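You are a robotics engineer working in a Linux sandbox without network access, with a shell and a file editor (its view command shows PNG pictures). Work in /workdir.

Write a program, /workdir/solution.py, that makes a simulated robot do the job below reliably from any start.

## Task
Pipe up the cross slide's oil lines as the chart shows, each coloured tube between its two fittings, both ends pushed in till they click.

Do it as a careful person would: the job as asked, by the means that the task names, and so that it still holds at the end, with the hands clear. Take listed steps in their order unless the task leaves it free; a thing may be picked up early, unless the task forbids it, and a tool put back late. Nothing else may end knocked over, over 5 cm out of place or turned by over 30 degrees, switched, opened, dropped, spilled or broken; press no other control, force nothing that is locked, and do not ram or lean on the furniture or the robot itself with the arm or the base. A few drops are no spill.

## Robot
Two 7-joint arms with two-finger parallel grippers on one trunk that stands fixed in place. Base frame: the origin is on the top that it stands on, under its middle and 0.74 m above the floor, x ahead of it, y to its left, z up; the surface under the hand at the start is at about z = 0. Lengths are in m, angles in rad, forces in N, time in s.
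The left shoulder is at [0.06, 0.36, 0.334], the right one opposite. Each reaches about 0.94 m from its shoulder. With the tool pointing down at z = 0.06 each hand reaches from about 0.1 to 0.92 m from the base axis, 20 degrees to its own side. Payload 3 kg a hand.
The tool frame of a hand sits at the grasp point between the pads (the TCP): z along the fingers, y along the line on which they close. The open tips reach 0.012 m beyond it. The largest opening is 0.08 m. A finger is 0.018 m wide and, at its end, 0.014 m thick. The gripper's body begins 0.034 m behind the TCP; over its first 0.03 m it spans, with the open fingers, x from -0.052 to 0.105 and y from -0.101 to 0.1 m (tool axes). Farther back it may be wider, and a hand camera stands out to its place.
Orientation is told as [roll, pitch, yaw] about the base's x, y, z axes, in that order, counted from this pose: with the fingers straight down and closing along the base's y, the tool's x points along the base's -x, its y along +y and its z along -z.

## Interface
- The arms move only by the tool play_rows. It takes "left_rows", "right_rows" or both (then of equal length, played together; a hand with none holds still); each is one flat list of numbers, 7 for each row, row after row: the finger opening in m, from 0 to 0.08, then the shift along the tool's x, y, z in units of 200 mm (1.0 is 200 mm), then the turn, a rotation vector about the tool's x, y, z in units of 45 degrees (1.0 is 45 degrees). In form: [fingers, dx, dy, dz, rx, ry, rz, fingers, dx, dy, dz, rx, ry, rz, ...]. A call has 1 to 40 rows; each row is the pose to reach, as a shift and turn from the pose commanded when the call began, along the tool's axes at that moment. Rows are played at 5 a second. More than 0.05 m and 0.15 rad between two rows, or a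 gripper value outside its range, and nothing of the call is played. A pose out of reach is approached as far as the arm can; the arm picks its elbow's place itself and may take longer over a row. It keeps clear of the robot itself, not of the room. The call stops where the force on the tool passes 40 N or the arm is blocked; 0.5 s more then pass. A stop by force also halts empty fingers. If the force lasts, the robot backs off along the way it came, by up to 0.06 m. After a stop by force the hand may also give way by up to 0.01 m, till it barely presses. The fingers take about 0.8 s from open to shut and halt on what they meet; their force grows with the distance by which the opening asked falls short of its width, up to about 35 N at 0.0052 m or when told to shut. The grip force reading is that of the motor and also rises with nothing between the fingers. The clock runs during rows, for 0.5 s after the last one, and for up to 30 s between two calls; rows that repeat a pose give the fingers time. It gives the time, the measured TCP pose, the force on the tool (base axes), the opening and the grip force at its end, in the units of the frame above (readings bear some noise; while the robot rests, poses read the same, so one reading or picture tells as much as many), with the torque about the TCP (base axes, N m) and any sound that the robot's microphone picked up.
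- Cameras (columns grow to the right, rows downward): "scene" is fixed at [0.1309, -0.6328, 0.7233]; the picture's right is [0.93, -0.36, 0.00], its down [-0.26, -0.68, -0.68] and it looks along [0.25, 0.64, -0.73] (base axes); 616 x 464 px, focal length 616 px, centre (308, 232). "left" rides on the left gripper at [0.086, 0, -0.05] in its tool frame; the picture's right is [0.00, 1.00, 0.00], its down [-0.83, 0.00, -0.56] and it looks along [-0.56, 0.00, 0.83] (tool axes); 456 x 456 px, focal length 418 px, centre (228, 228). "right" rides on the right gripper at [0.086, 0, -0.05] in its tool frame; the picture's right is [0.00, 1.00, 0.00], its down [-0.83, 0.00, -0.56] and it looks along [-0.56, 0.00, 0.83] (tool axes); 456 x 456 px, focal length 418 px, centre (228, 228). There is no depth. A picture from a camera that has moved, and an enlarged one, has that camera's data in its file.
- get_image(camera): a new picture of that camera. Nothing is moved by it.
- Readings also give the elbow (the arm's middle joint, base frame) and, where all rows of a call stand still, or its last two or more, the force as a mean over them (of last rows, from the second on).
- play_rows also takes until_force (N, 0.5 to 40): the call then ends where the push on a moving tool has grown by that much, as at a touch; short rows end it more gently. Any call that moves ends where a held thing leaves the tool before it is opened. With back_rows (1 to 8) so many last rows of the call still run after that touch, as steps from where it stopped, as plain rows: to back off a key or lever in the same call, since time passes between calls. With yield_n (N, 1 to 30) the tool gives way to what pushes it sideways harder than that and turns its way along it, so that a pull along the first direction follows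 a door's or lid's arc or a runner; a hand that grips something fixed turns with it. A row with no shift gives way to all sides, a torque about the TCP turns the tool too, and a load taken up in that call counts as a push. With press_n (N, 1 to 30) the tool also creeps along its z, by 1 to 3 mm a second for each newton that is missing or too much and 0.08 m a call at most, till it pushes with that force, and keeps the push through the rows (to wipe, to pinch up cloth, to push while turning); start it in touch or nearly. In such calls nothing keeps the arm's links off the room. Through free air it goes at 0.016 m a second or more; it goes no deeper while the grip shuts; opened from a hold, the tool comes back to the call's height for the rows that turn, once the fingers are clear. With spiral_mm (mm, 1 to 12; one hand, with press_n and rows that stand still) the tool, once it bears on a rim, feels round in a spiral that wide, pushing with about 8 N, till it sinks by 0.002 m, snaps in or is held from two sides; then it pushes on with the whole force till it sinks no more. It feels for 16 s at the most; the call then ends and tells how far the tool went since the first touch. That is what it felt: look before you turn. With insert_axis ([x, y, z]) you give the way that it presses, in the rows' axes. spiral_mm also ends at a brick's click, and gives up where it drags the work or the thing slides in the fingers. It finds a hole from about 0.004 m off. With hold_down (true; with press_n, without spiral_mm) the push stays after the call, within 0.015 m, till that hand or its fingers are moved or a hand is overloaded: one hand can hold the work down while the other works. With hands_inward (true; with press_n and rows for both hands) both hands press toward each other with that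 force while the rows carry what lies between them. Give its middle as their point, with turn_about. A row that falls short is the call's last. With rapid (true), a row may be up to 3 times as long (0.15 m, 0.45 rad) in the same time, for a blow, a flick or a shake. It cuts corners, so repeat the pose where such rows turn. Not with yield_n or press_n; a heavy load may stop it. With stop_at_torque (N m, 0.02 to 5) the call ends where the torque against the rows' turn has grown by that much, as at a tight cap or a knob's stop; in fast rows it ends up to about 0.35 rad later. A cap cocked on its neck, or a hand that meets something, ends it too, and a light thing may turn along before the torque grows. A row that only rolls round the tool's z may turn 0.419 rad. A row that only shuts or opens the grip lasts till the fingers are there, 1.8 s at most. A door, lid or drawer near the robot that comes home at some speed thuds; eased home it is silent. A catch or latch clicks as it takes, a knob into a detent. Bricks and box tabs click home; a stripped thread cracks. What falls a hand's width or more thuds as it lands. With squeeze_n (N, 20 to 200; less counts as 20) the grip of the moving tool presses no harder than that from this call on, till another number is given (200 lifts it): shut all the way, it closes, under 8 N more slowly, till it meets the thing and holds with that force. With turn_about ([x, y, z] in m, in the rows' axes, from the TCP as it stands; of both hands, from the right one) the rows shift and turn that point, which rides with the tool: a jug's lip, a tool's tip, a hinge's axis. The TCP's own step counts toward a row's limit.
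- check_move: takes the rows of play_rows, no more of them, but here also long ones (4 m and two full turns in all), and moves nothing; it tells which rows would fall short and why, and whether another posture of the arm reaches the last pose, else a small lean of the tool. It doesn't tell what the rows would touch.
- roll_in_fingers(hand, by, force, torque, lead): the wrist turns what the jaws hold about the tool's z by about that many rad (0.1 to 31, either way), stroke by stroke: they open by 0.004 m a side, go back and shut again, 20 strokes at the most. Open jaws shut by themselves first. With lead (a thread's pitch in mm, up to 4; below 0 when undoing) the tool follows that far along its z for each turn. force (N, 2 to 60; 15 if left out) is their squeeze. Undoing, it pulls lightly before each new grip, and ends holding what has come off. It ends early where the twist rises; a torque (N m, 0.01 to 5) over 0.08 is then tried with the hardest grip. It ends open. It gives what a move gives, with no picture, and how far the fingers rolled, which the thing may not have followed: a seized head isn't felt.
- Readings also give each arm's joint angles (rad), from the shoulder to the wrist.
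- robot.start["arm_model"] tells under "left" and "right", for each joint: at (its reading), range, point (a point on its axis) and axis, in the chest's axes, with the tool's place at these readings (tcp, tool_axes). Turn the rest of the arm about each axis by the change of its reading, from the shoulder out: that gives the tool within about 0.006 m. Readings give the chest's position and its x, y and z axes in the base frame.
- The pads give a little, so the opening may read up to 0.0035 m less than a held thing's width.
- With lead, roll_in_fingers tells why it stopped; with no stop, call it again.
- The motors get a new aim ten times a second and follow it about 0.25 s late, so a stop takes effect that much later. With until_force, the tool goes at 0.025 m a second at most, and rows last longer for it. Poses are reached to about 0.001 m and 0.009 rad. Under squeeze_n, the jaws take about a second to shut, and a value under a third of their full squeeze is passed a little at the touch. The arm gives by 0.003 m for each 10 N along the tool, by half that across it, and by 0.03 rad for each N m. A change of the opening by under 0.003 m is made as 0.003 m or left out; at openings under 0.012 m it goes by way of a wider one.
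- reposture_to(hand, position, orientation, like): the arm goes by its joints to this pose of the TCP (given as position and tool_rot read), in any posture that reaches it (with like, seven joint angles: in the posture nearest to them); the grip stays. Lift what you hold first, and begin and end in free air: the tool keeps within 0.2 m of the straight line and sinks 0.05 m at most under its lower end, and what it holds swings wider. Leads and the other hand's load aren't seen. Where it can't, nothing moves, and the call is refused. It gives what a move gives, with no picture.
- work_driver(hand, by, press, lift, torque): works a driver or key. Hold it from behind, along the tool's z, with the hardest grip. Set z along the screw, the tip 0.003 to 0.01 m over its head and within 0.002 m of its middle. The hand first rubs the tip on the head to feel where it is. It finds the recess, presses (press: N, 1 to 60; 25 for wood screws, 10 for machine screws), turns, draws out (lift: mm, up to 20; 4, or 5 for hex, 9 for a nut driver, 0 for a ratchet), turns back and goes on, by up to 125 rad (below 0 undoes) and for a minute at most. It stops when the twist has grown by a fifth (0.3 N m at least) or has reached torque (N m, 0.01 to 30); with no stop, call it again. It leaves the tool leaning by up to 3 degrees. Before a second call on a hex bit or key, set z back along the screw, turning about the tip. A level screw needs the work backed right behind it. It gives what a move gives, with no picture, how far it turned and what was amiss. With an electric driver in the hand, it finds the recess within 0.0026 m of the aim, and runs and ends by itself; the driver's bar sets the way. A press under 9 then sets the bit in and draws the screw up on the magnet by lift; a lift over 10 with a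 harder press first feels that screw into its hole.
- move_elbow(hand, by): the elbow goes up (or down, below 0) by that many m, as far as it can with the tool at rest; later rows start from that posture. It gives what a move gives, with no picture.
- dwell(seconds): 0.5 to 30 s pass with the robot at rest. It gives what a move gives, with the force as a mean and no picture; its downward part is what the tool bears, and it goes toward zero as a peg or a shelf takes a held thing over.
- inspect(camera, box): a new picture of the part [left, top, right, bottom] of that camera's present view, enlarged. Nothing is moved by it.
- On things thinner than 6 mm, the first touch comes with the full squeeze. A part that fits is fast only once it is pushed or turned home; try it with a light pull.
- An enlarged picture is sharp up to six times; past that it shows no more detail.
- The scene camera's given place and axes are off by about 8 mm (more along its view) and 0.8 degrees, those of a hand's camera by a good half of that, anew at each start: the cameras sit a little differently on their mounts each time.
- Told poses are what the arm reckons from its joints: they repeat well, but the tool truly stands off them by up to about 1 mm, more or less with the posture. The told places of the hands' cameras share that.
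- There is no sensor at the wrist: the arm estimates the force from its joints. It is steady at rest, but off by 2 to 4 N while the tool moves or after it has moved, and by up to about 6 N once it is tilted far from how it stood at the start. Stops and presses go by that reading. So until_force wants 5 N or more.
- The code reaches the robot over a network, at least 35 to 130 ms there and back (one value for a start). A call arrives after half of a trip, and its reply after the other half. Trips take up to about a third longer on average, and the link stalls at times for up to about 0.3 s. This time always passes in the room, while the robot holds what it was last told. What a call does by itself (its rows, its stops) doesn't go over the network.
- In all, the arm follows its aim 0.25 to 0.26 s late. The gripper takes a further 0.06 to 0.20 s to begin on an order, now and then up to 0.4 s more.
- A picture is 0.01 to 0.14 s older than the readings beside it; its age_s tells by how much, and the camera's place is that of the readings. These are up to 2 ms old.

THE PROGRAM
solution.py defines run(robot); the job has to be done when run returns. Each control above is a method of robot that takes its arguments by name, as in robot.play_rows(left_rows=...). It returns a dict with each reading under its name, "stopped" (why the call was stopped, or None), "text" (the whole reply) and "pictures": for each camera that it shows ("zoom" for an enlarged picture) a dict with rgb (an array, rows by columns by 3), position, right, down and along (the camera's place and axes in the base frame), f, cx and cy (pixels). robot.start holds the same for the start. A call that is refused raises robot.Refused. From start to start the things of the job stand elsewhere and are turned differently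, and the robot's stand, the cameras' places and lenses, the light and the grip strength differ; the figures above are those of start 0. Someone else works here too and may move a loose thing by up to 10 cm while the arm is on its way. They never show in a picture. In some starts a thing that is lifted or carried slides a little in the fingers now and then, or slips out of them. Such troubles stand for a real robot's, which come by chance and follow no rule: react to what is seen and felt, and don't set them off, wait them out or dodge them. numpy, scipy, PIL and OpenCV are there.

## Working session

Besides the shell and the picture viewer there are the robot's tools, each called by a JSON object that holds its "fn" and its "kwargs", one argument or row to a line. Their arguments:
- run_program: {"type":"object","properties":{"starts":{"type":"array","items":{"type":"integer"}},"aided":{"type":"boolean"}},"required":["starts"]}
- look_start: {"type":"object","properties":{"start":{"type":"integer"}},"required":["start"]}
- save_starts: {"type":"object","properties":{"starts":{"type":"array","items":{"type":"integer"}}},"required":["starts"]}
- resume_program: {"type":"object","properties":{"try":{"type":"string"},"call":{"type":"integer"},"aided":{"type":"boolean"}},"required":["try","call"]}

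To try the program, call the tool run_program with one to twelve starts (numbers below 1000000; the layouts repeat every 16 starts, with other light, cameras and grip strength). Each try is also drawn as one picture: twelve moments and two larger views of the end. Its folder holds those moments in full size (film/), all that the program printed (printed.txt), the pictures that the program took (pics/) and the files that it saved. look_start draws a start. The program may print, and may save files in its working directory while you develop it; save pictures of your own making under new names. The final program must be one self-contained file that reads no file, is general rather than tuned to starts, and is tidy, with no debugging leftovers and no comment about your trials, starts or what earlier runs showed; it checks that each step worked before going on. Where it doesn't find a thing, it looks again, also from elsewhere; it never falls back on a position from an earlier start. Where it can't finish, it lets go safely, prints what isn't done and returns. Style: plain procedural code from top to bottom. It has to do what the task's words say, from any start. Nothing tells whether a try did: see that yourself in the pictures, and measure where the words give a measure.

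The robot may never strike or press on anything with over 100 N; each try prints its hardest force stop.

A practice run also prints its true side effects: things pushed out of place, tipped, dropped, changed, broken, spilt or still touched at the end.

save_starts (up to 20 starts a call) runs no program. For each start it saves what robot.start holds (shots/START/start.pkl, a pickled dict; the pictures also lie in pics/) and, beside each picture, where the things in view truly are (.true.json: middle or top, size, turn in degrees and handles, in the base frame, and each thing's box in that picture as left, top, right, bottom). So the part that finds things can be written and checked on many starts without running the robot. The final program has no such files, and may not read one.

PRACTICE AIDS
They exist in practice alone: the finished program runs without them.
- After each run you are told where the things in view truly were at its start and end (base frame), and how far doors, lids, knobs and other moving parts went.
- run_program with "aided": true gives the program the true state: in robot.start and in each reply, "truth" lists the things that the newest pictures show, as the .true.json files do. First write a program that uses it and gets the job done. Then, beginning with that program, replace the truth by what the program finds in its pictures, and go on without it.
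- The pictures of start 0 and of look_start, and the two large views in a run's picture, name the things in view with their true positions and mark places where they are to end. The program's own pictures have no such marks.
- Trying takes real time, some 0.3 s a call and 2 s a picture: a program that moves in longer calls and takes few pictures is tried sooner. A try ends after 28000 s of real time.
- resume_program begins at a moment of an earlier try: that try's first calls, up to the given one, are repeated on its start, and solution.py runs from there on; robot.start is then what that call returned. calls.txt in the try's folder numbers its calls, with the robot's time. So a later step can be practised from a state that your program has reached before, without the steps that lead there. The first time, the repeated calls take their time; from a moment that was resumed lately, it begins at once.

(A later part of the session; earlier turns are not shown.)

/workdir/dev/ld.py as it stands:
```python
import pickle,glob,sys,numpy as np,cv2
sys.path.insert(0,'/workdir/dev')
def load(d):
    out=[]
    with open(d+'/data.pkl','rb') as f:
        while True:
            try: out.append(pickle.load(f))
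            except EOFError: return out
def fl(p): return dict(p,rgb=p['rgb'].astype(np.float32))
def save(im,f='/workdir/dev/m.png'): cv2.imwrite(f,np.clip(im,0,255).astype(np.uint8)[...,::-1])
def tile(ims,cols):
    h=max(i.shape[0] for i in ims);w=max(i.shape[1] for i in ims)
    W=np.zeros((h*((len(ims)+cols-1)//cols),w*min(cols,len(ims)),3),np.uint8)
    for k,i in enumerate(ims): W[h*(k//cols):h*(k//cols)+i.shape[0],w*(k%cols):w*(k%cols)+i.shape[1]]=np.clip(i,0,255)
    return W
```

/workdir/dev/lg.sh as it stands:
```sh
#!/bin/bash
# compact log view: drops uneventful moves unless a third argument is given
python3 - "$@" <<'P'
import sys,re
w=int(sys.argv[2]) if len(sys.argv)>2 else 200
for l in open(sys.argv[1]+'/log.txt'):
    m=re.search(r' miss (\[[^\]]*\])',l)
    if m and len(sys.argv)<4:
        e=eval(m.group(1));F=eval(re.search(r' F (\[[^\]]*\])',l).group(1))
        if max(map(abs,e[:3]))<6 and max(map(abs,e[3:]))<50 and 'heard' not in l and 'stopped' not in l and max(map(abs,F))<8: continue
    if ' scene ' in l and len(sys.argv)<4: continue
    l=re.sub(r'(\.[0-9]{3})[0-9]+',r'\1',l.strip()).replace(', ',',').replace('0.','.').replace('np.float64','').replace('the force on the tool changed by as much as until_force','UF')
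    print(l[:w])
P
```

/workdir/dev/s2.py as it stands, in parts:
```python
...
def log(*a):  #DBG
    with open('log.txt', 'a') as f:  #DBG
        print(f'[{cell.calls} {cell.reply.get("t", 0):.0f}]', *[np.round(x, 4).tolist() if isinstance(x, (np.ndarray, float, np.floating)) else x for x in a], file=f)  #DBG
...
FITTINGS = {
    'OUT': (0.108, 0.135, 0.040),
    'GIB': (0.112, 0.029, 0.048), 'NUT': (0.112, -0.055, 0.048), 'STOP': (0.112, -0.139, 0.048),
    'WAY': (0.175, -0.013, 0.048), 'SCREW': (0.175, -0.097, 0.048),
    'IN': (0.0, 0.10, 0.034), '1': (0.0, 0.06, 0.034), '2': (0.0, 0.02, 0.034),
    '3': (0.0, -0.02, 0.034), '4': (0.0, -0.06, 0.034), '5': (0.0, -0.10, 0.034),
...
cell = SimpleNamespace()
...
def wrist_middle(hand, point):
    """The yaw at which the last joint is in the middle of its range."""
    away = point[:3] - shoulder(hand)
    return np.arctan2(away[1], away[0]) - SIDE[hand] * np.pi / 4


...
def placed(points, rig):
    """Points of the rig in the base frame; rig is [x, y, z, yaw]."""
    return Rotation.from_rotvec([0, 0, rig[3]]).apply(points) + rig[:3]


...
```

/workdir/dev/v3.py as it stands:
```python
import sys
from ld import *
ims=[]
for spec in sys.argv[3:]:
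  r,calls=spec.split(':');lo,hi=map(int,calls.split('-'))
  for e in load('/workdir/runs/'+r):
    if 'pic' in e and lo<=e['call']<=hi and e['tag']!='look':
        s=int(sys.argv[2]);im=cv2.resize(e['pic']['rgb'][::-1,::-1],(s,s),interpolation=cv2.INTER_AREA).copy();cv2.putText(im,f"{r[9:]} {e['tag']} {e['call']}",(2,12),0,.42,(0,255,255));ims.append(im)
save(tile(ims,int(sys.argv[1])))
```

```bash
cd /workdir/dev; cat > att.py <<'E'
import sys,re,glob
def short(l): return re.sub(r'(\.[0-9]{3})[0-9]+',r'\1',l.strip()).replace(', ',',').replace('0.','.')
for d in sys.argv[1:]:
    L=open(d+'/log.txt').read().split('\n'); A=[]
    for l in L:
        if '=====' in l: A.append([l])
        elif A: A[-1].append(l)
    print('##',d[-12:])
    for a in A:
        t=' '.join(a)
        ev=[]
        for l in a[1:]:
            if '] grasp ' in l:
                m=re.search(r'grasp (\w+) (\[[^\]]*\]) (\[[^\]]*\])',l); g=eval(m[2]);p=eval(m[3])
                ev.append(f"{m[1][0]}:{'GIVE' if g[0]>0 else 'shift'}({g[1]:.2f},{g[2]:.1f})@{p[0]:.3f},{p[1]:.3f},y{p[3]:.1f}"+('T' if p[2]<0.0122 and g[1]==0 else ''))
            elif '] study []' in l: ev.append('nostudy')
            elif 'UNREACH' in l: ev.append('UNREACH'+('-body' if 'body' in l else ''))
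            elif ' fingers 0.0 ' in l: ev.append('w'+l.split()[5][2:5])
            elif ' PRESS ' in l: ev.append('SNAP' if 'snap' in l else 'nosnap')
            elif '] spot ' in l: ev.append('spot'+short(re.search(r'spot (\[[^\]]*\])',l)[1]))
            elif ' CHECK ' in l: ev.append('check')
            elif ' miss ' in l:
                e=eval(re.search(r' miss (\[[^\]]*\])',l)[1]); p=eval(re.search(r' to (\[[^\]]*\])',l)[1])
                if 'passed its' in l: ev.append('LIMIT40')
                elif 'blocked' in l: ev.append('BLOCKED')
                elif 'as much as' in l:
                    if p[2]<0.03 and e[2]>3: ev.append(f'high{e[2]}')
                elif max(map(abs,e[:3]))>10 or max(map(abs,e[3:]))>100: ev.append('short'+str(e).replace(' ',''))
            if 'heard: pop' in l: ev.append('POP')
            if 'heard: thud' in l: ev.append('THUD')
        s=' '.join(ev)
        if re.fullmatch(r'\w:GIVE\S* w01\d w01\d (spot\S* )?SNAP( check)?',s): continue
        print(a[0].replace('===== ',''),s)
E
python att.py ../runs/021_start{0,2,3,5,6,9}
```

```text
## s/021_start0
[36 59] yellow 1 r:shift(0.35,0.3)@0.196,0.226,y-0.3 w012 spot[.175,.047]
[53 116] yellow 1 l:shift(0.35,3.1)@0.127,0.089,y-0.6 LIMIT40 w001 spot[.225,-.109]
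[99 215] yellow WAY l:GIVE(0.00,0.0)@0.226,-0.120,y-3.8 UNREACH-body
[133 293] black 5 l:shift(0.35,0.0)@0.150,-0.024,y-0.0 high11
[143 309] black 5 l:shift(0.35,0.0)@0.153,-0.051,y0.0 high9
[153 325] black 5 r:shift(0.35,0.0)@0.150,-0.024,y0.0 high11
[164 346] black 5 r:shift(0.35,0.0)@0.152,-0.051,y0.0 high10
[174 361] black 5 l:shift(0.70,0.0)@0.149,-0.025,y0.0 high10
[185 383] black 5 l:shift(0.70,0.0)@0.153,-0.051,y0.0 high10
[195 399] black 5 l:shift(0.00,0.0)@0.256,-0.085,y-3.6T UNREACH-body
[199 405] black 5 l:shift(0.00,0.0)@0.210,-0.033,y-3.6T UNREACH-body
[203 410] black 5 r:shift(0.00,0.0)@0.263,-0.088,y2.7T w002 spot[.491,-.342]
[219 448] black 5 l:GIVE(0.00,0.0)@0.399,-0.249,y-1.0 high11
[230 473] black 5 r:GIVE(0.00,0.0)@0.399,-0.258,y-0.8 high11
[241 496] black 5 l:shift(0.00,-0.3)@0.428,-0.248,y-1.8 w012 spot[.269,-.161] check
[322 664] orange 4 r:shift(0.70,0.0)@0.189,0.322,y-0.2 UNREACH-body
[330 682] orange 4 l:shift(0.70,0.0)@0.201,0.371,y-0.2 UNREACH-body
[336 694] orange 4 l:shift(0.70,0.0)@0.190,0.322,y-0.2 UNREACH-body
[341 700] orange 4 r:shift(0.70,0.0)@0.200,0.371,y-0.2 UNREACH-body
[347 711] orange 4 l:shift(0.70,0.3)@0.201,0.371,y0.1 UNREACH-body
[353 723] orange 4 l:shift(0.70,-0.3)@0.190,0.322,y-0.6 UNREACH-body
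[358 728] orange 4 r:shift(0.00,0.0)@0.335,0.289,y0.0T w020 spot[.193,.046] high9
[374 762] orange 4 l:shift(0.00,0.0)@0.209,0.025,y-1.9 w012 spot[.306,-.170]
[391 802] orange 4 l:GIVE(0.00,0.0)@0.311,-0.177,y-4.4 UNREACH
[396 814] orange 4 r:GIVE(0.00,0.0)@0.311,-0.179,y1.9 w012 w013 spot[.346,-.196] nosnap nosnap nosnap spot[.179,-.115]
[445 951] orange 4 l:GIVE(0.00,0.0)@0.313,-0.110,y-3.1 UNREACH-body
## s/021_start2
[36 60] yellow 1 l:shift(0.70,0.0)@0.201,0.308,y0.2 w012 spot[.176,.088]
[53 116] yellow 1 r:GIVE(0.00,0.0)@0.203,0.112,y3.1 UNREACH
[59 133] yellow 1 l:GIVE(0.00,0.0)@0.204,0.113,y-3.1 UNREACH
[65 145] yellow 1 r:shift(0.00,0.0)@0.188,0.112,y3.1 UNREACH-body
[71 157] yellow 1 r:shift(0.00,0.0)@0.167,0.113,y0.0T w006 spot[.260,-.085]
[207 435] red OUT l:GIVE(0.25,0.0)@0.226,-0.202,y0.2 high11
[217 451] red OUT r:GIVE(0.25,0.0)@0.228,-0.201,y0.2 LIMIT40
[228 474] red OUT l:shift(0.35,0.0)@0.239,-0.199,y0.2 high11
[240 500] red OUT l:shift(0.00,0.0)@0.323,-0.177,y0.2T w002 spot[.181,.064]
[286 598] red IN w011 POP spot[.535,.509] SNAP check
[319 658] red IN w011 POP spot[.535,.509] SNAP check
[352 721] red IN l:shift(0.35,3.8)@0.525,0.421,y1.5 w011 spot[.565,.491]
[460 942] white 3 l:shift(0.70,0.3)@0.212,0.497,y-0.3 w012 spot[.430,.497]
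## s/021_start3
[92 193] red OUT l:GIVE(0.00,0.0)@0.307,-0.166,y-0.4 high11
[104 219] red OUT r:GIVE(0.00,0.0)@0.308,-0.166,y-0.4 high11
[115 242] red OUT l:GIVE(0.25,0.0)@0.310,-0.167,y-0.4 high11
[126 265] red OUT l:shift(0.00,0.0)@0.390,-0.168,y0.0T w002 spot[.194,-.065]
[141 292] red OUT l:shift(0.35,0.0)@0.144,-0.033,y-0.6 w011 spot[.289,-.195]
[220 465] yellow 1 l:shift(0.70,0.0)@0.216,0.267,y0.0 w012 spot[.323,.491]
[270 570] yellow WAY l:GIVE(0.00,0.0)@0.431,0.345,y-2.3 high11
[280 589] yellow WAY r:GIVE(0.25,0.0)@0.430,0.344,y4.0 UNREACH
[286 603] yellow WAY l:GIVE(0.25,0.0)@0.429,0.343,y-2.3 high10
[297 627] yellow WAY w017 POP POP spot[.397,.348] SNAP check
[387 804] orange STOP l:GIVE(0.00,0.0)@0.438,-0.248,y-3.8 UNREACH
[426 891] green 2 r:shift(0.70,0.0)@0.259,-0.429,y0.0 w012 spot[.457,-.339]
## s/021_start5
[34 57] black 5 l:GIVE(0.00,0.0)@0.305,-0.122,y0.4 w012 w011 spot[.397,-.287] THUD SNAP
[212 436] green 2 r:shift(0.70,0.0)@0.222,-0.304,y0.6 w012 spot[.421,-.394]
[379 770] white NUT l:GIVE(0.00,0.0)@0.427,-0.208,y-3.8 UNREACH
## s/021_start6
[93 202] yellow 1 r:GIVE(0.00,0.0)@0.313,0.248,y-0.4 w012 w011 spot[.396,.347] nosnap nosnap nosnap spot[.209,-.081]
[239 521] black SCREW l:GIVE(0.00,0.0)@0.496,-0.258,y-3.6 UNREACH
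[273 596] orange 4 l:GIVE(0.00,0.0)@0.423,0.349,y-0.2 high11
[283 613] orange 4 l:GIVE(0.25,0.0)@0.431,0.361,y0.2 high11
[293 628] orange 4 r:shift(0.35,3.5)@0.437,0.346,y3.3 nostudy
[298 639] orange 4 l:shift(0.00,0.0)@0.530,0.376,y0.0T w002 spot[.784,.490] LIMIT40
[312 670] orange 4 BLOCKED l:GIVE(0.00,0.0)@0.531,0.379,y0.0 w012 w011 spot[.363,-.256] SNAP
[342 731] orange STOP l:GIVE(0.00,0.0)@0.427,-0.241,y-3.8 UNREACH
[381 810] green 2 r:shift(0.70,0.0)@0.249,-0.366,y0.4 w012 spot[.465,-.397]
## s/021_start9
[36 60] orange 4 r:shift(0.35,-0.3)@0.225,0.241,y-0.1 w012 spot[.360,.356]
[141 318] yellow WAY l:GIVE(0.00,0.0)@0.356,-0.196,y-4.2 UNREACH-body
[214 480] black SCREW l:shift(0.35,0.3)@0.428,-0.297,y-3.8 UNREACH
[220 492] black SCREW r:shift(0.35,0.3)@0.427,-0.296,y2.4 w011 spot[.364,-.247]
[237 528] black SCREW l:GIVE(0.00,0.0)@0.377,-0.247,y-4.0 UNREACH
[271 605] red OUT l:shift(0.70,0.0)@0.218,-0.308,y0.0 w012 spot[.163,-.094]
[319 712] red IN w011 POP spot[.174,.037] nosnap SNAP check
[360 797] red IN l:shift(0.00,-0.7)@0.198,0.026,y0.3 w011 spot[.517,.392]
[379 836] red IN l:shift(0.35,3.5)@0.499,0.319,y1.4 w012 spot[.517,.392]
[395 869] red IN w012 POP spot[.174,.037] nosnap nosnap nosnap spot[.473,.382] check
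[448 990] red OUT 
[470 1045] red OUT 
[492 1101] red OUT 
[514 1155] red OUT 
[536 1211] red OUT 
[558 1266] red OUT check
[617 1395] white NUT r:GIVE(0.25,0.0)@0.305,-0.232,y1.0 w012 w011 nosnap nosnap nosnap spot[.312,-.216]
```

```bash
cd /workdir/dev; python att.py ../runs/021_start{10,11,12,13,14,15}
```

```text
## /021_start10
[214 454] white 3 l:shift(0.70,0.0)@0.247,0.416,y0.2 w012 spot[.446,.505]
[382 798] green GIB l:GIVE(0.00,0.0)@0.382,0.316,y-1.0 w011 w013 nosnap nosnap SNAP check
## /021_start11
[36 56] yellow 1 l:shift(0.70,0.0)@0.201,0.223,y-0.6 w012 spot[.180,.045]
[52 109] yellow 1 l:GIVE(0.00,0.0)@0.213,0.025,y-3.6 UNREACH
[88 190] yellow WAY l:GIVE(0.00,0.0)@0.414,0.377,y-2.1 w012 w013 nosnap nosnap SNAP
[157 346] orange STOP l:GIVE(0.00,0.0)@0.447,-0.255,y-3.6 UNREACH
[163 358] orange STOP r:GIVE(0.00,0.0)@0.447,-0.255,y2.7 high4 w012 w012 SNAP check
[318 665] white 3 l:shift(0.70,0.0)@0.262,0.464,y-0.4 w012 spot[.480,.464]
[423 887] green GIB r:GIVE(0.00,0.0)@0.334,-0.181,y1.3 w011 w012 nosnap nosnap SNAP check
## /021_start12
[36 58] yellow 1 l:shift(0.35,0.0)@0.280,0.361,y0.4 w012 spot[.418,.567]
[139 284] black SCREW r:GIVE(0.00,0.0)@0.396,-0.202,y1.3 w012 w011 nosnap SNAP check
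[208 421] orange STOP l:GIVE(0.00,0.0)@0.446,-0.136,y-3.8 UNREACH
[272 552] red IN l:shift(0.35,0.0)@0.213,0.164,y0.0 w012 spot[.523,.482]
[290 591] red IN l:shift(0.35,0.0)@0.487,0.433,y-2.5 w011 spot[.523,.482]
[338 687] white 3 l:shift(0.70,0.0)@0.211,0.554,y-0.6 w012 spot[.429,.555]
[414 848] green 2 r:shift(0.70,0.0)@0.213,-0.315,y0.4 w012 spot[.431,-.315]
## /021_start13
[64 143] black SCREW r:GIVE(0.00,0.0)@0.395,-0.312,y1.5 w012 w012 nosnap SNAP
[96 214] yellow 1 l:shift(0.70,-0.3)@0.200,0.238,y-0.1 w012 spot[.174,.019]
[113 248] yellow 1 l:GIVE(0.00,0.0)@0.325,0.081,y-3.6 UNREACH-body
[118 260] yellow 1 r:GIVE(0.25,0.0)@0.164,0.027,y0.8 w011 w008 spot[.306,-.209]
[236 512] red IN l:shift(0.35,0.0)@0.147,0.046,y0.2 w012 spot[.473,.382]
[279 614] orange 4 l:shift(0.70,0.0)@0.209,0.414,y-0.2 w012 spot[.380,.364]
[296 649] orange 4 l:GIVE(0.00,0.0)@0.378,0.364,y-2.5 w012 w011 spot[.346,-.247] nosnap SNAP
[452 976] white NUT l:GIVE(0.00,0.0)@0.371,-0.214,y-4.0 UNREACH
## /021_start14
[36 58] black 5 l:GIVE(0.00,0.0)@0.248,-0.037,y0.4 w012 THUD w011 spot[.362,-.196] SNAP
[122 249] orange STOP l:GIVE(0.00,0.0)@0.464,-0.128,y-3.8 UNREACH
[162 331] yellow 1 l:shift(0.35,0.0)@0.275,0.388,y0.2 w012 spot[.459,.504]
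[265 548] red IN r:shift(0.35,0.0)@0.205,0.191,y-0.2 w011 spot[.224,.137]
[315 645] green 2 l:shift(0.70,0.0)@0.201,-0.252,y0.0 w012 spot[.419,-.252]
[423 874] white NUT l:GIVE(0.00,0.0)@0.419,-0.122,y-4.0 UNREACH-body
## /021_start15
[66 138] black SCREW r:GIVE(0.00,0.0)@0.370,-0.236,y1.5 w010 w012 nosnap SNAP
[98 214] orange 4 r:shift(0.35,0.0)@0.257,0.381,y-0.4 w012 spot[.228,.133]
[209 436] yellow WAY r:GIVE(0.00,0.0)@0.212,-0.012,y0.8 w010 w012 nosnap SNAP
[242 516] red OUT l:GIVE(0.00,0.0)@0.187,-0.129,y0.0 w012 w017 spot[.437,-.163]
[267 575] red OUT l:GIVE(0.00,0.0)@0.456,-0.168,y-4.0 UNREACH
[335 726] green 2 l:GIVE(0.00,0.0)@0.274,-0.151,y-4.4 UNREACH
[373 803] green GIB w010 POP spot[.194,-.045] SNAP check
[406 859] green GIB l:shift(0.70,3.1)@0.263,0.043,y-1.7 high6
[416 878] green GIB w010 POP spot[.194,-.045] SNAP check
[449 936] green GIB r:shift(0.00,-0.7)@0.255,0.042,y0.8 w012 spot[.209,-.019]
[524 1087] white NUT r:GIVE(0.00,0.0)@0.337,-0.142,y1.3 w012 w011 nosnap SNAP check
```

```bash
cd /workdir/dev; python v3.py 4 300 021_start0:137-137 021_start0:224-224 021_start2:207-215 021_start3:92-100 021_start3:270-277 021_start6:273-280 021_start15:406-412 021_start11:163-168 && echo ok
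```

```text
ok
```

View /workdir/dev/m.png

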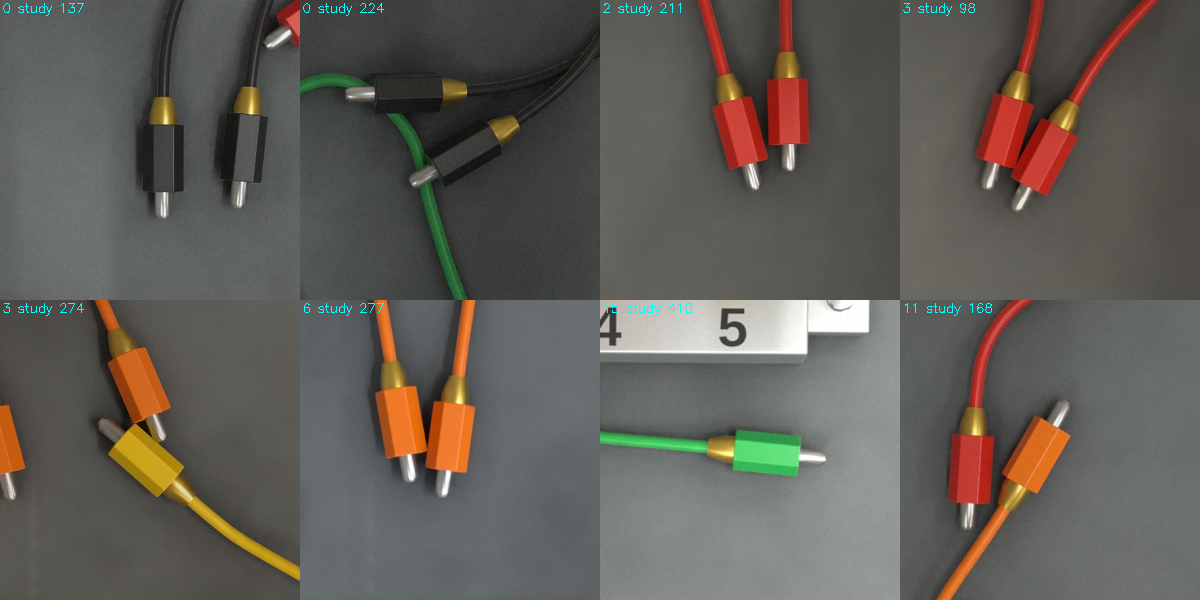

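```bash
cd /workdir/dev; grep -h UNREACH ../runs/021_start*/log.txt | sed -E 's/row [0-9, ]+ \(/(/' | cut -c1-190 | head -40; python - <<'E'
import re,glob,numpy as np,s2
R=[]
for f in glob.glob('../runs/021_start*/log.txt'):
    for l in open(f):
        m=re.search(r'\] (left|right) to (\[[^\]]*\]) miss (\[[^\]]*\]) q (\[[^\]]*\])',l)
        if m:
            p=np.array(eval(m[2])+[0]);e=eval(m[3]);q=eval(m[4])
            if p[2]<0.04 and max(map(abs,e[3:]))<50: R.append((m[1],p[3]-s2.wrist_middle(m[1],p),q[6],p[0],p[1],p[4],q[0],q[2],q[4]))
for h in ('left','right'):
    A=np.array([r[1:] for r in R if r[0]==h]);A=A[np.argsort(A[:,0])]
    print(h,len(A));print(np.round(A[:6],2));print(np.round(A[-6:],2)); print(np.polyfit(A[:,0],A[:,1],1), np.std(A[:,1]+A[:,0]))
E
```

```text
[105 228] UNREACHABLE 19 left hand would fall short: (row 11: the arm would meet the robot's body; short by 0.001 m and 1.134 rad; another posture of the arm reaches the last pose)
[199 405] UNREACHABLE 20 left hand would fall short: (row 11: the arm would meet the robot's body; short by 0.001 m and 1.379 rad; another posture of the arm reaches the last pose)
[203 410] UNREACHABLE 20 left hand would fall short: (row 11: the arm would meet the robot's body; short by 0.001 m and 1.309 rad; another posture of the arm reaches the last pose)
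[330 682] UNREACHABLE 12 right hand would fall short: (row 11: the arm would meet the robot's body; short by 0.021 m and 0.0 rad; no clear posture reaches the last pose from here; it does wi
[336 694] UNREACHABLE 12 left hand would fall short: (row 11: the arm would meet the robot's body; short by 0.008 m and 0.0 rad; no clear posture reaches the last pose from here; it does wit
[341 700] UNREACHABLE 12 left hand would fall short: (row 11: the arm would meet the robot's body; short by 0.017 m and 0.0 rad; no clear posture reaches the last pose from here; it does wit
[347 711] UNREACHABLE 12 right hand would fall short: (row 11: the arm would meet the robot's body; short by 0.021 m and 0.0 rad; no clear posture reaches the last pose from here; it does wi
[353 723] UNREACHABLE 12 left hand would fall short: (row 11: the arm would meet the robot's body; short by 0.006 m and 0.0 rad; no clear posture reaches the last pose from here; it does wit
[358 728] UNREACHABLE 13 left hand would fall short: (row 12: the arm would meet the robot's body; short by 0.017 m and 0.0 rad; no clear posture reaches the last pose from here; it does wit
[396 814] UNREACHABLE 20 left hand would fall short: (row 11: joint 7 at its end (1 is at the shoulder); short by 0.001 m and 1.03 rad; another posture of the arm reaches the last po
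[450 959] UNREACHABLE 18 left hand would fall short: (row 11: the arm would meet the robot's body; short by 0.001 m and 1.274 rad; another posture of the arm reaches the last pose)
[57 120] UNREACHABLE 19 left hand would fall short: (row 11: joint 7 at its end (1 is at the shoulder); short by 0.001 m and 1.117 rad; another posture of the arm reaches the last pose)
[163 358] UNREACHABLE 19 left hand would fall short: (row 11: the arm is stretched; short by 0.006 m and 4.259 rad; another posture of the arm reaches the last pose)
[214 433] UNREACHABLE 19 left hand would fall short: (row 11: joint 7 at its end (1 is at the shoulder); short by 0.0 m and 1.065 rad; another posture of the arm reaches the last pose)
[118 260] UNREACHABLE 18 left hand would fall short: (row 11: the arm would meet the robot's body; short by 0.0 m and 0.698 rad; another posture of the arm reaches the last pose)
[458 989] UNREACHABLE 19 left hand would fall short: (row 11: joint 7 at its end (1 is at the shoulder); short by 0.001 m and 1.117 rad; another posture of the arm reaches the last pose)
[129 265] UNREACHABLE 19 left hand would fall short: (row 11: joint 7 at its end (1 is at the shoulder); short by 0.001 m and 1.065 rad; another posture of the arm reaches the last pose)
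[429 886] UNREACHABLE 20 left hand would fall short: (row 11: the arm would meet the robot's body; short by 0.001 m and 1.1 rad; another posture of the arm reaches the last pose)
[272 586] UNREACHABLE 19 left hand would fall short: (row 11: joint 7 at its end (1 is at the shoulder); short by 0.001 m and 0.995 rad; another posture of the arm reaches the last pose)
[342 739] UNREACHABLE 19 left hand would fall short: (row 11: joint 7 at its end (1 is at the shoulder); short by 0.001 m and 1.03 rad; another posture of the arm reaches the last pose)
[59 133] UNREACHABLE 18 right hand would fall short: (row 11: joint 7 at its end (1 is at the shoulder); short by 0.001 m and 1.414 rad; another posture of the arm reaches the last pose)
[65 145] UNREACHABLE 17 left hand would fall short: (row 11: joint 7 at its end (1 is at the shoulder); short by 0.001 m and 1.082 rad; another posture of the arm reaches the last pose)
[71 157] UNREACHABLE 18 right hand would fall short: (row 11: the arm would meet the robot's body; short by 0.001 m and 1.431 rad; another posture of the arm reaches the last pose)
[286 603] UNREACHABLE 20 right hand would fall short: (row 11: the arm is stretched; short by 0.004 m and 5.131 rad; another posture of the arm reaches the last pose)
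[393 816] UNREACHABLE 19 left hand would fall short: (row 11: joint 7 at its end (1 is at the shoulder); short by 0.001 m and 1.169 rad; another posture of the arm reaches the last pose)
[386 784] UNREACHABLE 19 left hand would fall short: (row 11: joint 7 at its end (1 is at the shoulder); short by 0.0 m and 1.117 rad; another posture of the arm reaches the last pose)
[245 533] UNREACHABLE 19 left hand would fall short: (row 11: the arm is stretched; short by 0.008 m and 5.044 rad; another posture of the arm reaches the last pose)
[348 743] UNREACHABLE 19 left hand would fall short: (row 11: joint 7 at its end (1 is at the shoulder); short by 0.002 m and 1.326 rad; another posture of the arm reaches the last pose)
[147 331] UNREACHABLE 20 left hand would fall short: (row 11: the arm would meet the robot's body; short by 0.001 m and 1.257 rad; another posture of the arm reaches the last pose)
[220 492] UNREACHABLE 19 left hand would fall short: (row 12: the arm is stretched; short by 0.005 m and 5.166 rad; another posture of the arm reaches the last pose)
[244 544] UNREACHABLE 20 left hand would fall short: (row 11: joint 7 at its end (1 is at the shoulder); short by 0.001 m and 1.414 rad; another posture of the arm reaches the last p
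left 279
[[-2.36 -3.38  0.42  0.53  0.   -0.24 -0.14  0.32]
 [-2.36 -3.3   0.42  0.53  0.   -0.36 -0.05  0.22]
 [-2.34 -2.71  0.31 -0.17  0.    0.64  0.47 -0.63]
 [-2.34 -2.72  0.31 -0.17  0.    0.62  0.49 -0.61]
 [-2.3  -3.39  0.44  0.5   0.   -0.09 -0.18  0.4 ]
 [-2.26 -3.21  0.18  0.09  0.    1.16  0.07  0.22]]
[[ 2.42  2.07  0.2   0.03  0.    0.83  0.21 -0.59]
 [ 2.42  1.97  0.2   0.03  0.    1.03  0.04 -0.45]
 [ 2.46  1.88  0.29 -0.14  0.    0.91  0.21 -0.29]
 [ 2.46  1.81  0.29 -0.14  0.    1.02  0.12 -0.19]
 [ 2.55  1.65  0.26 -0.29  0.25  0.94  0.34 -0.01]
 [ 2.55  1.65  0.26 -0.29  0.25  0.94  0.33 -0.01]]
[ 0.95773658 -0.75738634] 2.898087552636892
right 190
[[-2.59  1.71  0.26  0.38  0.35  0.93  0.49 -0.13]
 [-2.59  1.7   0.26  0.38  0.35  0.94  0.48 -0.13]
 [-2.54  2.08  0.19  0.11  0.    0.94  0.3  -0.44]
 [-2.54  1.97  0.19  0.11  0.    1.1   0.15 -0.29]
 [-2.45  1.53  0.31  0.25  0.    1.35 -0.19  0.22]
 [-2.45  1.53  0.31  0.25  0.    1.35 -0.18  0.23]]
[[ 1.88 -2.42  0.36  0.36  0.    0.84  0.63 -0.7 ]
 [ 1.88 -2.42  0.36  0.36  0.    0.83  0.64 -0.7 ]
 [ 2.03 -3.21  0.42 -0.39  0.    0.22 -0.18  0.54]
 [ 2.12 -3.15  0.46 -0.34  0.    0.27 -0.14  0.32]
 [ 2.24 -3.4   0.43 -0.32  0.    0.4  -0.16  0.49]
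 [ 2.31 -3.08  0.46 -0.4   0.   -0.12  0.02 -0.02]]
[-0.93610965 -0.62235016] 0.45937428740397757
```

```bash
cd /workdir/runs; ../dev/lg.sh 021_start2 230 all| awk -F'[][ ]' '$2>=270 && $2<375' | grep -E "see|spot|grasp|=====|scene|study" ; echo; ../dev/lg.sh 021_start9 230 all| awk -F'[][ ]' '$2>=300 && $2<470' | grep -E "see|spot|grasp|=====|scene|study|PRESS|CHECK"
```

```text
[273 572] spot [.535,.509] -116 [.109,.223,.042,.066,.25,.0]
[275 578] scene hang [[.565,.581,.035],[.604,.564,.323]] [.595,.564,.336,.0]
[277 583] scene laid [[.5,.424,.006],[.439,.282,.148]] [.430,.281,.161,.0]
[286 598] scene seated [[.471,.387,.006],[.427,.285,.05]] [.432,.281,.202,-.001]
[286 598] ===== red IN
[288 602] see red plug_score [([.468,.384],-132,.62,.08)]
[290 605] see red plug_score [([.469,.386],-132,.52,.11)]
[292 608] see red plug_score [([.469,.387],-132,.55,.12)]
[294 611] see red plug_score []
[300 628] spot [.535,.509] -116 [.109,.223,.042,.066,.25,.0]
[302 632] scene hang [[.606,.555,.02],[.606,.562,.326]] [.597,.561,.337,.001]
[304 637] scene laid [[.554,.4,.007],[.437,.284,.149]] [.428,.283,.159,-.002]
[313 651] scene seated [[.532,.395,.006],[.427,.285,.05]] [.433,.282,.200,.001]
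[319 658] ===== red IN
[321 663] see red plug_score [([.53,.394],-144,.53,.04)]
[323 667] see red plug_score []
[325 670] see red plug_score []
[327 673] see red plug_score []
[333 690] spot [.535,.509] -116 [.109,.223,.042,.066,.25,.0]
[335 694] scene hang [[.579,.557,.02],[.606,.563,.325]] [.597,.562,.335,-.000]
[337 699] scene laid [[.544,.42,.006],[.438,.283,.149]] [.429,.282,.159,-.001]
[346 714] scene seated [[.529,.424,.006],[.427,.285,.05]] [.434,.281,.200,.004]
[352 721] ===== red IN
[354 726] see red plug_score [([.527,.422],-132,.58,.05)]
[354 726] grasp left [-.002,.35,3.842,2.536] [.525,.420,.015,1.537,.35] room .018 reach .045
[356 730] study [('red',[.527,.423],-128,.7,.09)] [([.529,.424,.006],231.0),([.427,.285,.05],91.0)]
[361 742] spot [.565,.491] -124 [.1,.114,.067,.03,.25,.0]
[368 754] scene put [[.574,.48,.006],[.427,.285,.05]] [.564,.490,.163,.976]
[368 754] ===== red IN
[370 757] see red plug_score [([.572,.479],-132,.53,.05)]
[370 757] grasp left [.012,.0,.0,.0] [.580,.488,.013,-2.303,.0] room .007 reach .089
[372 760] study [('red',[.572,.478],-138,.71,.08)] [([.574,.48,.006],38.0),([.427,.285,.05],91.0)]

[306 689] spot [.174,.037] 36 [.096,.057,.023,.019,.25,.0]
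[308 693] scene hang [[.123,-.029,.035],[.171,.001,.323]] [.162,.001,.335,.001]
[310 698] scene laid [[.201,.006,.008],[.378,.185,.15]] [.369,.185,.161,.001]
[315 707] PRESS OUT -1.5 ['the right : [-.000,-.000,-.007]','heard: snap'] [-1.7,.3,.8] .011
[319 712] scene seated [[.207,.01,.006],[.377,.185,.05]] [.367,.184,.201,-.005]
[319 712] ===== red IN
[321 715] see red plug_score [([.208,.01],72,.69,.3)]
[323 718] see red plug_score [([.207,.011],72,.66,.45)]
[325 721] see red plug_score [([.206,.009],72,.64,.16)]
[328 729] see red plug_score []
[335 751] spot [.174,.037] 36 [.096,.057,.02,.019,.25,.0]
[337 754] scene hang [[.117,-.007,.027],[.169,.003,.326]] [.160,.003,.336,-.000]
[339 759] scene laid [[.187,.022,.008],[.377,.184,.149]] [.369,.184,.16,-.003]
[344 772] PRESS OUT -2.2 ['the right : [-.001,-.000,-.003]'] [-2.1,-.6,3.9] .011
[350 784] PRESS OUT -1.7 ['the right : [-.000,-.000,-.007]','heard: snap'] [-.9,-.0,-.2] .011
[354 789] scene seated [[.198,.024,.007],[.377,.185,.05]] [.368,.184,.200,-.012]
[360 797] CHECK {'4': [1.0,1.0,.98],'STOP': [1.0,1.0,1.0],'1': [1.0,1.0,1.0],'WAY': [1.0,.41,1.0],'5': [1.0,.81,.7],'SCREW': [.97,.99,.93],'OUT': [.97,1.0,1.0]}
[360 797] ===== red IN
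[362 800] see red plug_score [([.198,.024],72,.61,.35)]
[364 803] see red plug_score [([.197,.025],60,.59,.47)]
[364 803] grasp left [-.002,.0,-.7,1.89] [.197,.026,.013,.347,.0] room .010 reach .033
[367 812] study [('red',[.197,.024],66,.8,.13)] [([.198,.024,.007],66.0),([.377,.185,.05],-9.0)]
[372 822] spot [.517,.392] -124 [.118,.12,.041,.03,.25,.0]
[379 836] scene put [[.501,.322,.007],[.377,.185,.05]] [.515,.389,.155,-2.159]
[379 836] ===== red IN
[381 842] see red plug_score [([.5,.321],-120,.58,.08)]
[381 842] grasp left [-.002,.35,3.492,2.291] [.499,.319,.015,1.397,.35] room .005 reach .037
[383 844] study [('red',[.500,.321],-118,.74,.1)] [([.501,.322,.007],242.0),([.377,.185,.05],-9.0)]
[388 857] spot [.517,.392] -124 [.118,.095,.041,.03,.25,.0]
[395 869] scene put [[.489,.31,.007],[.377,.185,.05]] [.515,.390,.162,.972]
[395 869] ===== red IN
[397 872] see red plug_score [([.488,.309],-120,.56,.08)]
[399 876] see red plug_score [([.488,.309],-120,.46,.1)]
[401 879] see red plug_score [([.489,.31],-120,.45,.28)]
[403 882] see red plug_score []
[411 911] spot [.174,.037] 36 [.096,.057,.032,.019,.25,.0]
[413 915] scene hang [[.194,-.038,.02],[.173,.003,.321]] [.160,.003,.335,.0]
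[415 920] scene laid [[.224,-.036,.013],[.383,.183,.146]] [.370,.183,.160,-.000]
[420 932] PRESS OUT 3.6 ['the right : [.001,.000,-.009]'] [.6,1.0,3.7] .010
[426 947] PRESS OUT 3.2 ['the right : [.003,-.001,-.010]'] [3.8,-1.5,3.2] .011
[432 964] PRESS OUT 2.7 ['the right : [.001,.003,-.009]'] [1.5,3.4,3.0] .011
[435 968] spot [.473,.382] -116 [.133,.014,.03,.03,.22,.0]
[442 981] scene put [[.387,.024,.053],[.457,.241,.009]] [.469,.373,.208,1.117]
[448 990] CHECK {'4': [1.0,.98,.99],'STOP': [1.0,1.0,1.0],'1': [1.0,1.0,1.0],'WAY': [1.0,1.0,1.0],'5': [1.0,.87,.69],'SCREW': [.71,1.0,.58]}
[448 990] ===== red OUT
[451 997] see red plug_score [([.455,.239],60,.48,1.01)]
[451 997] see red tube_score [([.405,.243],12,.99,.88),([.436,.253],24,.99,.79),([.327,.189],72,.98,.28),([.352,.223],36,.97,.54)]
[453 1002] see red plug_score []
[453 1002] see red tube_score [([.393,.242],12,.76,.26)]
[455 1006] see red plug_score [([.457,.241],60,.52,.89)]
[455 1006] see red tube_score [([.344,.156],120,.99,.25),([.407,.242],12,.99,.72),([.434,.251],24,.99,.85),([.364,.228],24,.97,.28)]
[457 1012] see red plug_score []
[457 1012] see red tube_score []
[460 1020] see red plug_score []
[460 1020] see red tube_score []
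[463 1026] see red plug_score []
[463 1026] see red tube_score [([.403,.243],12,.99,.29),([.428,.251],24,.97,.7)]
[465 1031] see red plug_score [([.457,.242],72,.56,.93)]
[465 1031] see red tube_score [([.337,.15],120,.99,.19),([.401,.24],12,.99,.52),([.361,.228],24,.97,.25),([.359,.115],120,.97,.54)]
[467 1037] see red plug_score []
[467 1037] see red tube_score [([.367,.132],120,.99,.5)]
```

```bash
cd /workdir/dev; cat > land.py <<'E'
import re,glob,sys,numpy as np,s2
rows=[]
for d in sys.argv[1:]:
    L=open(d+'/log.txt').read().split('\n');spot=None
    for i,l in enumerate(L):
        if '] rig ' in l: rig=np.array(eval(re.search(r'rig (\[[^\]]*\])',l)[1]))
        if '=====' in l: fit=l.split()[-1];col=l.split()[-2]
        if '] spot ' in l:
            m=re.search(r'spot (\[[^\]]*\]) (-?\d+) (\[.*\])',l);last=(np.array(eval(m[1])),int(m[2]),eval(m[3]))
        if 'scene laid' in l: spot=last;yaw=eval(l[l.rindex('['):])[3]
        if 'scene put' in l: spot=None
        if 'scene seated' in l and spot is not None:
            nxt=next((x for x in L[i:] if '] see '+col+' plug' in x),'')
            t=eval(nxt[nxt.index('['+'(' if '[(' in nxt else '[]'):]) if nxt else []
            s2.cell.rig=rig
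            fit0=fit if any('=====' in x for x in L[i:i+3]) else fit
            P=eval(l[l.index('seated')+7:l.rindex('[')])
            names=list(s2.FITTINGS)
            top=min((s2.placed(s2.FITTINGS[n],rig) for n in names),key=lambda T:abs(np.linalg.norm(T[:2]-spot[0])-0.25)+min([np.linalg.norm(np.array(p)[:2]-T[:2]) for p in P if p[2]>0.04] or [0]))
            B=[p for p in P if p[2]<0.035]
            b=np.array(B[0][:2]) if B else (np.array(t[0][0]) if t else None)
            if b is not None:
                v=b-top[:2];ang=np.degrees(np.arctan2(-v[1],-v[0]))
                rows.append((round(spot[1]-np.degrees(yaw)),d[-7:],fit,spot[0].round(2).tolist(),spot[1],'dist %.2f'%np.linalg.norm(v),'dang %d'%((ang-spot[1]+180)%360-180),'dyaw %s'%((t[0][1]-spot[1]+180)%360-180 if t else None),spot[2][:4]))
            spot=None
for r in sorted(rows,key=lambda r:(r[2] in('OUT','IN'),r[4])): print(*r)
E
python land.py ../runs/021_start* | sed 's/0\././g; s/, /,/g; s/start//'
```

```text
-59 13 1 [.38,.33] -116 dist .29 dang 1 dyaw -16 [.048,.126,.006,.063]
-51 10 2 [.4,.31] -108 dist .25 dang 1 dyaw 48 [.065,.135,.042,.039]
-51 11 1 [.4,.35] -108 dist .27 dang -1 dyaw -12 [.063,.134,.005,.07]
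-50 _3 1 [.4,.35] -108 dist .25 dang -6 dyaw -24 [.064,.135,.01,.07]
-51 _3 WAY [.4,.35] -108 dist .23 dang 0 dyaw -24 [.064,.135,.005,.07]
-50 _3 2 [.4,.31] -108 dist .22 dang 1 dyaw 36 [.066,.135,.036,.041]
-51 _5 1 [.4,.35] -108 dist .27 dang -3 dyaw 0 [.064,.135,.004,.07]
-51 _5 2 [.4,.31] -108 dist .25 dang 0 dyaw 36 [.066,.135,.003,.04]
-50 _6 2 [.4,.31] -108 dist .28 dang 4 dyaw 24 [.066,.135,.017,.04]
-43 13 2 [.31,.32] -100 dist .24 dang 0 dyaw 28 [.007,.061,.048,.063]
3 10 1 [.19,-.11] 60 dist .23 dang 4 dyaw -72 [.002,.046,.069,.07]
2 12 1 [.19,-.01] 60 dist .22 dang 5 dyaw -24 [.087,.117,.069,.069]
3 12 2 [.19,-.05] 60 dist .23 dang 13 dyaw -24 [.052,.087,.099,.07]
3 14 1 [.19,-.01] 60 dist .24 dang 5 dyaw -12 [.087,.116,.076,.069]
3 14 2 [.19,-.05] 60 dist .24 dang 9 dyaw -24 [.052,.086,.075,.07]
3 15 1 [.19,-.01] 60 dist .24 dang 4 dyaw -12 [.088,.117,.057,.069]
44 15 2 [.19,-.05] 60 dist .06 dang -22 dyaw 12 [.053,.032,.076,.07]
45 15 GIB [.19,-.05] 60 dist .14 dang 6 dyaw 24 [.053,.032,.072,.07]
44 15 GIB [.19,-.05] 60 dist .15 dang 3 dyaw 24 [.053,.032,.072,.07]
3 _2 1 [.19,-.01] 60 dist .25 dang 2 dyaw 12 [.086,.115,.071,.069]
3 _2 2 [.19,-.05] 60 dist .22 dang 11 dyaw -24 [.051,.086,.109,.07]
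3 _6 1 [.19,-.11] 60 dist .12 dang -5 dyaw -12 [.002,.046,.074,.069]
10 _0 1 [.18,-.07] 68 dist .28 dang 10 dyaw 76 [.025,.064,.003,.045]
35 11 2 [.33,-.18] 92 dist .24 dang 2 dyaw -20 [.04,.094,.025,.024]
35 15 3 [.33,-.12] 92 dist .26 dang 2 dyaw -20 [.075,.121,.065,.064]
43 _0 2 [.31,-.13] 100 dist .26 dang 12 dyaw 8 [.061,.113,.003,.03]
43 12 3 [.36,-.12] 100 dist .25 dang 0 dyaw -28 [.103,.152,.021,.064]
43 13 3 [.31,-.22] 100 dist .25 dang 11 dyaw 32 [.013,.077,.068,.063]
43 14 5 [.36,-.2] 100 dist .26 dang 5 dyaw 8 [.063,.121,.055,.07]
42 14 3 [.36,-.12] 100 dist .26 dang 10 dyaw 32 [.103,.152,.057,.064]
43 15 5 [.36,-.2] 100 dist .28 dang 0 dyaw -16 [.064,.121,.022,.07]
43 _2 4 [.36,-.16] 100 dist .23 dang 0 dyaw -40 [.08,.134,.055,.07]
43 _2 3 [.36,-.12] 100 dist .22 dang -2 dyaw -40 [.102,.151,.068,.064]
43 _3 3 [.36,-.22] 100 dist .26 dang -3 dyaw -28 [.056,.115,.035,.063]
43 _5 3 [.36,-.22] 100 dist .25 dang 12 dyaw 44 [.056,.116,.068,.064]
43 _6 4 [.36,-.26] 100 dist .24 dang 13 dyaw 44 [.043,.106,.05,.07]
42 _6 3 [.36,-.22] 100 dist .24 dang -2 dyaw -52 [.055,.115,.051,.064]
43 _9 1 [.31,-.14] 100 dist .31 dang 5 dyaw 20 [.054,.108,.003,.022]
43 _9 3 [.31,-.22] 100 dist .26 dang 0 dyaw -40 [.013,.077,.02,.063]
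51 _0 4 [.35,-.2] 108 dist .12 dang -2 dyaw None [.051,.115,.003,.07]
51 _0 3 [.35,-.16] 108 dist .25 dang 0 dyaw -36 [.07,.13,.022,.039]
51 10 5 [.4,-.29] 108 dist .28 dang 4 dyaw 0 [.069,.137,.009,.07]
51 10 3 [.4,-.21] 108 dist .15 dang -8 dyaw -60 [.089,.151,.032,.041]
50 10 4 [.4,-.25] 108 dist .29 dang 0 dyaw -24 [.077,.142,.006,.07]
51 11 4 [.4,-.25] 108 dist .27 dang 8 dyaw 48 [.076,.141,.007,.07]
51 11 5 [.4,-.29] 108 dist .23 dang -1 dyaw -48 [.067,.136,.004,.07]
51 11 3 [.4,-.21] 108 dist .24 dang 10 dyaw -24 [.089,.151,.036,.039]
51 12 5 [.4,-.19] 108 dist .25 dang 0 dyaw -36 [.097,.157,.027,.07]
51 12 4 [.4,-.15] 108 dist .25 dang 10 dyaw 36 [.115,.171,.013,.07]
51 13 4 [.35,-.25] 108 dist .24 dang 2 dyaw -36 [.032,.101,.006,.07]
51 14 4 [.4,-.15] 108 dist .25 dang 14 dyaw 36 [.115,.171,.054,.07]
74 15 4 [.4,-.15] 108 dist .10 dang -17 dyaw 0 [.116,.03,.078,.07]
50 _2 5 [.4,-.19] 108 dist .27 dang 5 dyaw -36 [.096,.156,.007,.07]
51 _3 5 [.4,-.29] 108 dist .25 dang 2 dyaw -36 [.068,.136,.035,.07]
50 _3 4 [.4,-.25] 108 dist .25 dang 7 dyaw 36 [.077,.142,.036,.07]
51 _5 5 [.4,-.29] 108 dist .27 dang 2 dyaw 0 [.069,.137,.102,.07]
50 _5 4 [.4,-.25] 108 dist .23 dang -2 dyaw -36 [.078,.143,.076,.07]
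51 _9 4 [.35,-.25] 108 dist .29 dang 5 dyaw 0 [.032,.101,.003,.07]
59 13 5 [.38,-.27] 116 dist .28 dang 1 dyaw -32 [.055,.129,.004,.059]
59 _6 5 [.43,-.28] 116 dist .26 dang 13 dyaw 40 [.103,.173,.043,.06]
59 _9 5 [.38,-.27] 116 dist .30 dang 6 dyaw 4 [.055,.129,.003,.059]
-116 _2 OUT [.54,.51] -116 dist .11 dang 2 dyaw -16 [.109,.223,.042,.066]
-116 _2 IN [.54,.51] -116 dist .15 dang -17 dyaw -28 [.109,.223,.042,.066]
-116 _2 IN [.54,.51] -116 dist .17 dang -10 dyaw -16 [.109,.223,.042,.066]
-68 15 OUT [.33,.52] -68 dist .18 dang -5 dyaw -16 [.042,.057,.039,.059]
28 10 OUT [.21,.07] 28 dist .26 dang -5 dyaw -28 [.077,.06,.04,.034]
28 11 OUT [.21,.07] 28 dist .24 dang 4 dyaw 20 [.077,.06,.03,.034]
28 _3 OUT [.21,.07] 28 dist .25 dang 3 dyaw -28 [.078,.061,.04,.033]
28 _5 OUT [.21,.07] 28 dist .24 dang -8 dyaw -52 [.077,.061,.039,.034]
28 _6 OUT [.21,.07] 28 dist .24 dang -5 dyaw -40 [.078,.061,.04,.034]
36 _0 OUT [.18,.09] 36 dist .27 dang -1 dyaw -24 [.003,.054,.034,.02]
36 12 OUT [.23,.14] 36 dist .25 dang -6 dyaw -36 [.004,.019,.034,.02]
36 13 OUT [.18,.04] 36 dist .27 dang -5 dyaw -24 [.096,.057,.016,.019]
36 14 OUT [.22,.14] 36 dist .24 dang -13 dyaw -48 [.004,.019,.025,.02]
36 _9 OUT [.17,.04] 36 dist .24 dang 9 dyaw 36 [.096,.057,.023,.019]
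36 _9 IN [.17,.04] 36 dist .24 dang 5 dyaw 36 [.096,.057,.02,.019]
```

```bash
cd /workdir/dev; grep -h PRESS ../runs/021_start{0,6,9,10,11,12,13,15}/log.txt | grep -A1 -v snap | grep -v '^--' | sed -E "s/'the (left|right) : //; s/'stops so far[^']*'//; s/0\.00/./g" | cut -c1-150; python v3.py 8 190 021_start0:400-440 021_start6:103-135 021_start9:415-433 021_start9:625-665 && echo ok
```

```text
[423 881] PRESS 4 4.5 [[.71, .22, -0.0103]', ] [7.5, 2.8, -4.0] 0.0112
[429 908] PRESS 4 -4.2 [[-.69, .47, -.6]', ] [-7.1, 5.1, -9.2] 0.0112
[435 934] PRESS 4 -3.5 [[-.72, .72, -.39]', , 'stopped in row 5 (left hand): the force on the tool passed i'] [-7.2, 7.7, -10.4] 0.0112
[477 1019] PRESS 4 -2.4 [[.03, -.01, -.68]', 'heard: snap', ] [-0.2, 0.1, -0.4] 0.0125
[122 272] PRESS 1 0.4 [[-.09, .09, -.5]'] [-0.7, 1.0, 4.9] 0.0111
[128 287] PRESS 1 -0.6 [[.17, -.01, -.17]'] [1.3, -0.0, 5.3] 0.0111
[134 309] PRESS 1 -2.9 [[-.16, .1, -.23]'] [-1.6, 0.8, 4.0] 0.0111
[170 382] PRESS 1 -1.4 [[.04, .06, -.74]', 'heard: snap'] [-0.0, 0.9, -0.2] 0.0111
[344 772] PRESS OUT -2.2 [[-.11, -.07, -.3]'] [-2.1, -0.6, 3.9] 0.0112
[350 784] PRESS OUT -1.7 [[-.02, -.02, -.7]', 'heard: snap'] [-0.9, -0.0, -0.2] 0.0112
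[420 932] PRESS OUT 3.6 [[.12, .04, -.94]'] [0.6, 1.0, 3.7] 0.0108
[426 947] PRESS OUT 3.2 [[.35, -.1, -0.0101]'] [3.8, -1.5, 3.2] 0.011
[432 964] PRESS OUT 2.7 [[.16, .33, -.95]'] [1.5, 3.4, 3.0] 0.011
[613 1390] PRESS 3 -2.6 [[.02, -.02, -.71]', 'heard: snap'] [0.1, -0.1, 0.2] 0.0112
[640 1449] PRESS NUT 4.5 [[-.31, .17, -.94]'] [-3.0, 1.9, 4.9] 0.011
[646 1469] PRESS NUT -4.0 [[.36, -.6, -.51]'] [3.3, -6.2, 0.5] 0.011
[652 1485] PRESS NUT -4.6 [[.04, .03, -.89]'] [0.9, 0.4, -7.4] 0.0112
[60 133] PRESS 1 -1.6 [[.03, .05, -.69]', 'heard: snap'] [0.1, 0.2, -0.6] 0.0113
[404 860] PRESS GIB -1.9 [[.31, -.13, -.41]'] [3.0, -0.8, 3.5] 0.0115
[410 874] PRESS GIB -2.7 [[-.01, .05, -.38]'] [2.0, 0.1, 3.2] 0.0115
[416 893] PRESS GIB -2.6 [[-.05, .14, -.69]', 'heard: snap'] [0.3, 0.8, -1.3] 0.0115
[110 251] PRESS WAY -1.8 [[.29, -.12, -.55]'] [2.9, -0.9, 2.8] 0.0114
[116 266] PRESS WAY -2.9 [[-.16, -.12, -.75]'] [-1.0, -1.1, -0.3] 0.0114
[122 279] PRESS WAY -3.7 [[-.05, .01, -.84]', 'heard: snap'] [-0.9, -0.2, -2.2] 0.0114
[446 937] PRESS GIB -0.9 [[.12, -.01, -.53]'] [1.3, -0.1, 3.4] 0.0129
[452 957] PRESS GIB -0.7 [[.24, -.1, -.42]'] [3.3, -1.3, 4.0] 0.0122
[458 971] PRESS GIB -1.9 [[.17, .08, -.91]', 'heard: snap'] [1.7, 0.2, -0.8] 0.0114
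[162 338] PRESS SCREW -0.3 [[.02, .21, -.39]'] [0.7, 1.8, 5.6] 0.0112
[168 350] PRESS SCREW -0.6 [[-.02, -.02, -.7]', 'heard: snap'] [0.1, 0.5, 1.4] 0.0112
[86 197] PRESS SCREW -2.2 [[.13, .1, -.32]'] [1.0, 0.9, 3.5] 0.0113
[92 209] PRESS SCREW -1.6 [[-.04, .06, -.67]', 'heard: snap'] [-0.1, 1.0, -0.6] 0.0113
[322 715] PRESS 4 0.3 [[-.1, .02, -.31]'] [-1.4, 0.8, 4.8] 0.0112
[328 727] PRESS 4 -0.4 [[.03, .03, -.72]', 'heard: snap'] [-0.1, 0.6, 0.2] 0.0112
[88 199] PRESS SCREW -2.6 [[.13, -.06, -.39]'] [1.4, -1.1, 3.6] 0.0109
[94 210] PRESS SCREW -2.6 [[-.01, 0.0, -.69]', 'heard: snap'] [0.9, -0.8, -0.3] 0.0109
[232 493] PRESS WAY 1.8 [[.03, -.04, -.57]'] [0.7, 0.1, 6.0] 0.0125
[238 511] PRESS WAY -2.1 [[-.34, .06, -.62]', 'heard: snap'] [-3.3, 0.3, 1.0] 0.0109
[547 1141] PRESS NUT -2.0 [[-.13, -.11, -.41]'] [-1.1, -1.7, 2.2] 0.0109
[553 1153] PRESS NUT -1.3 [[-.04, -.02, -.76]', 'heard: snap'] [-0.7, -1.1, -0.8] 0.0109
ok
```

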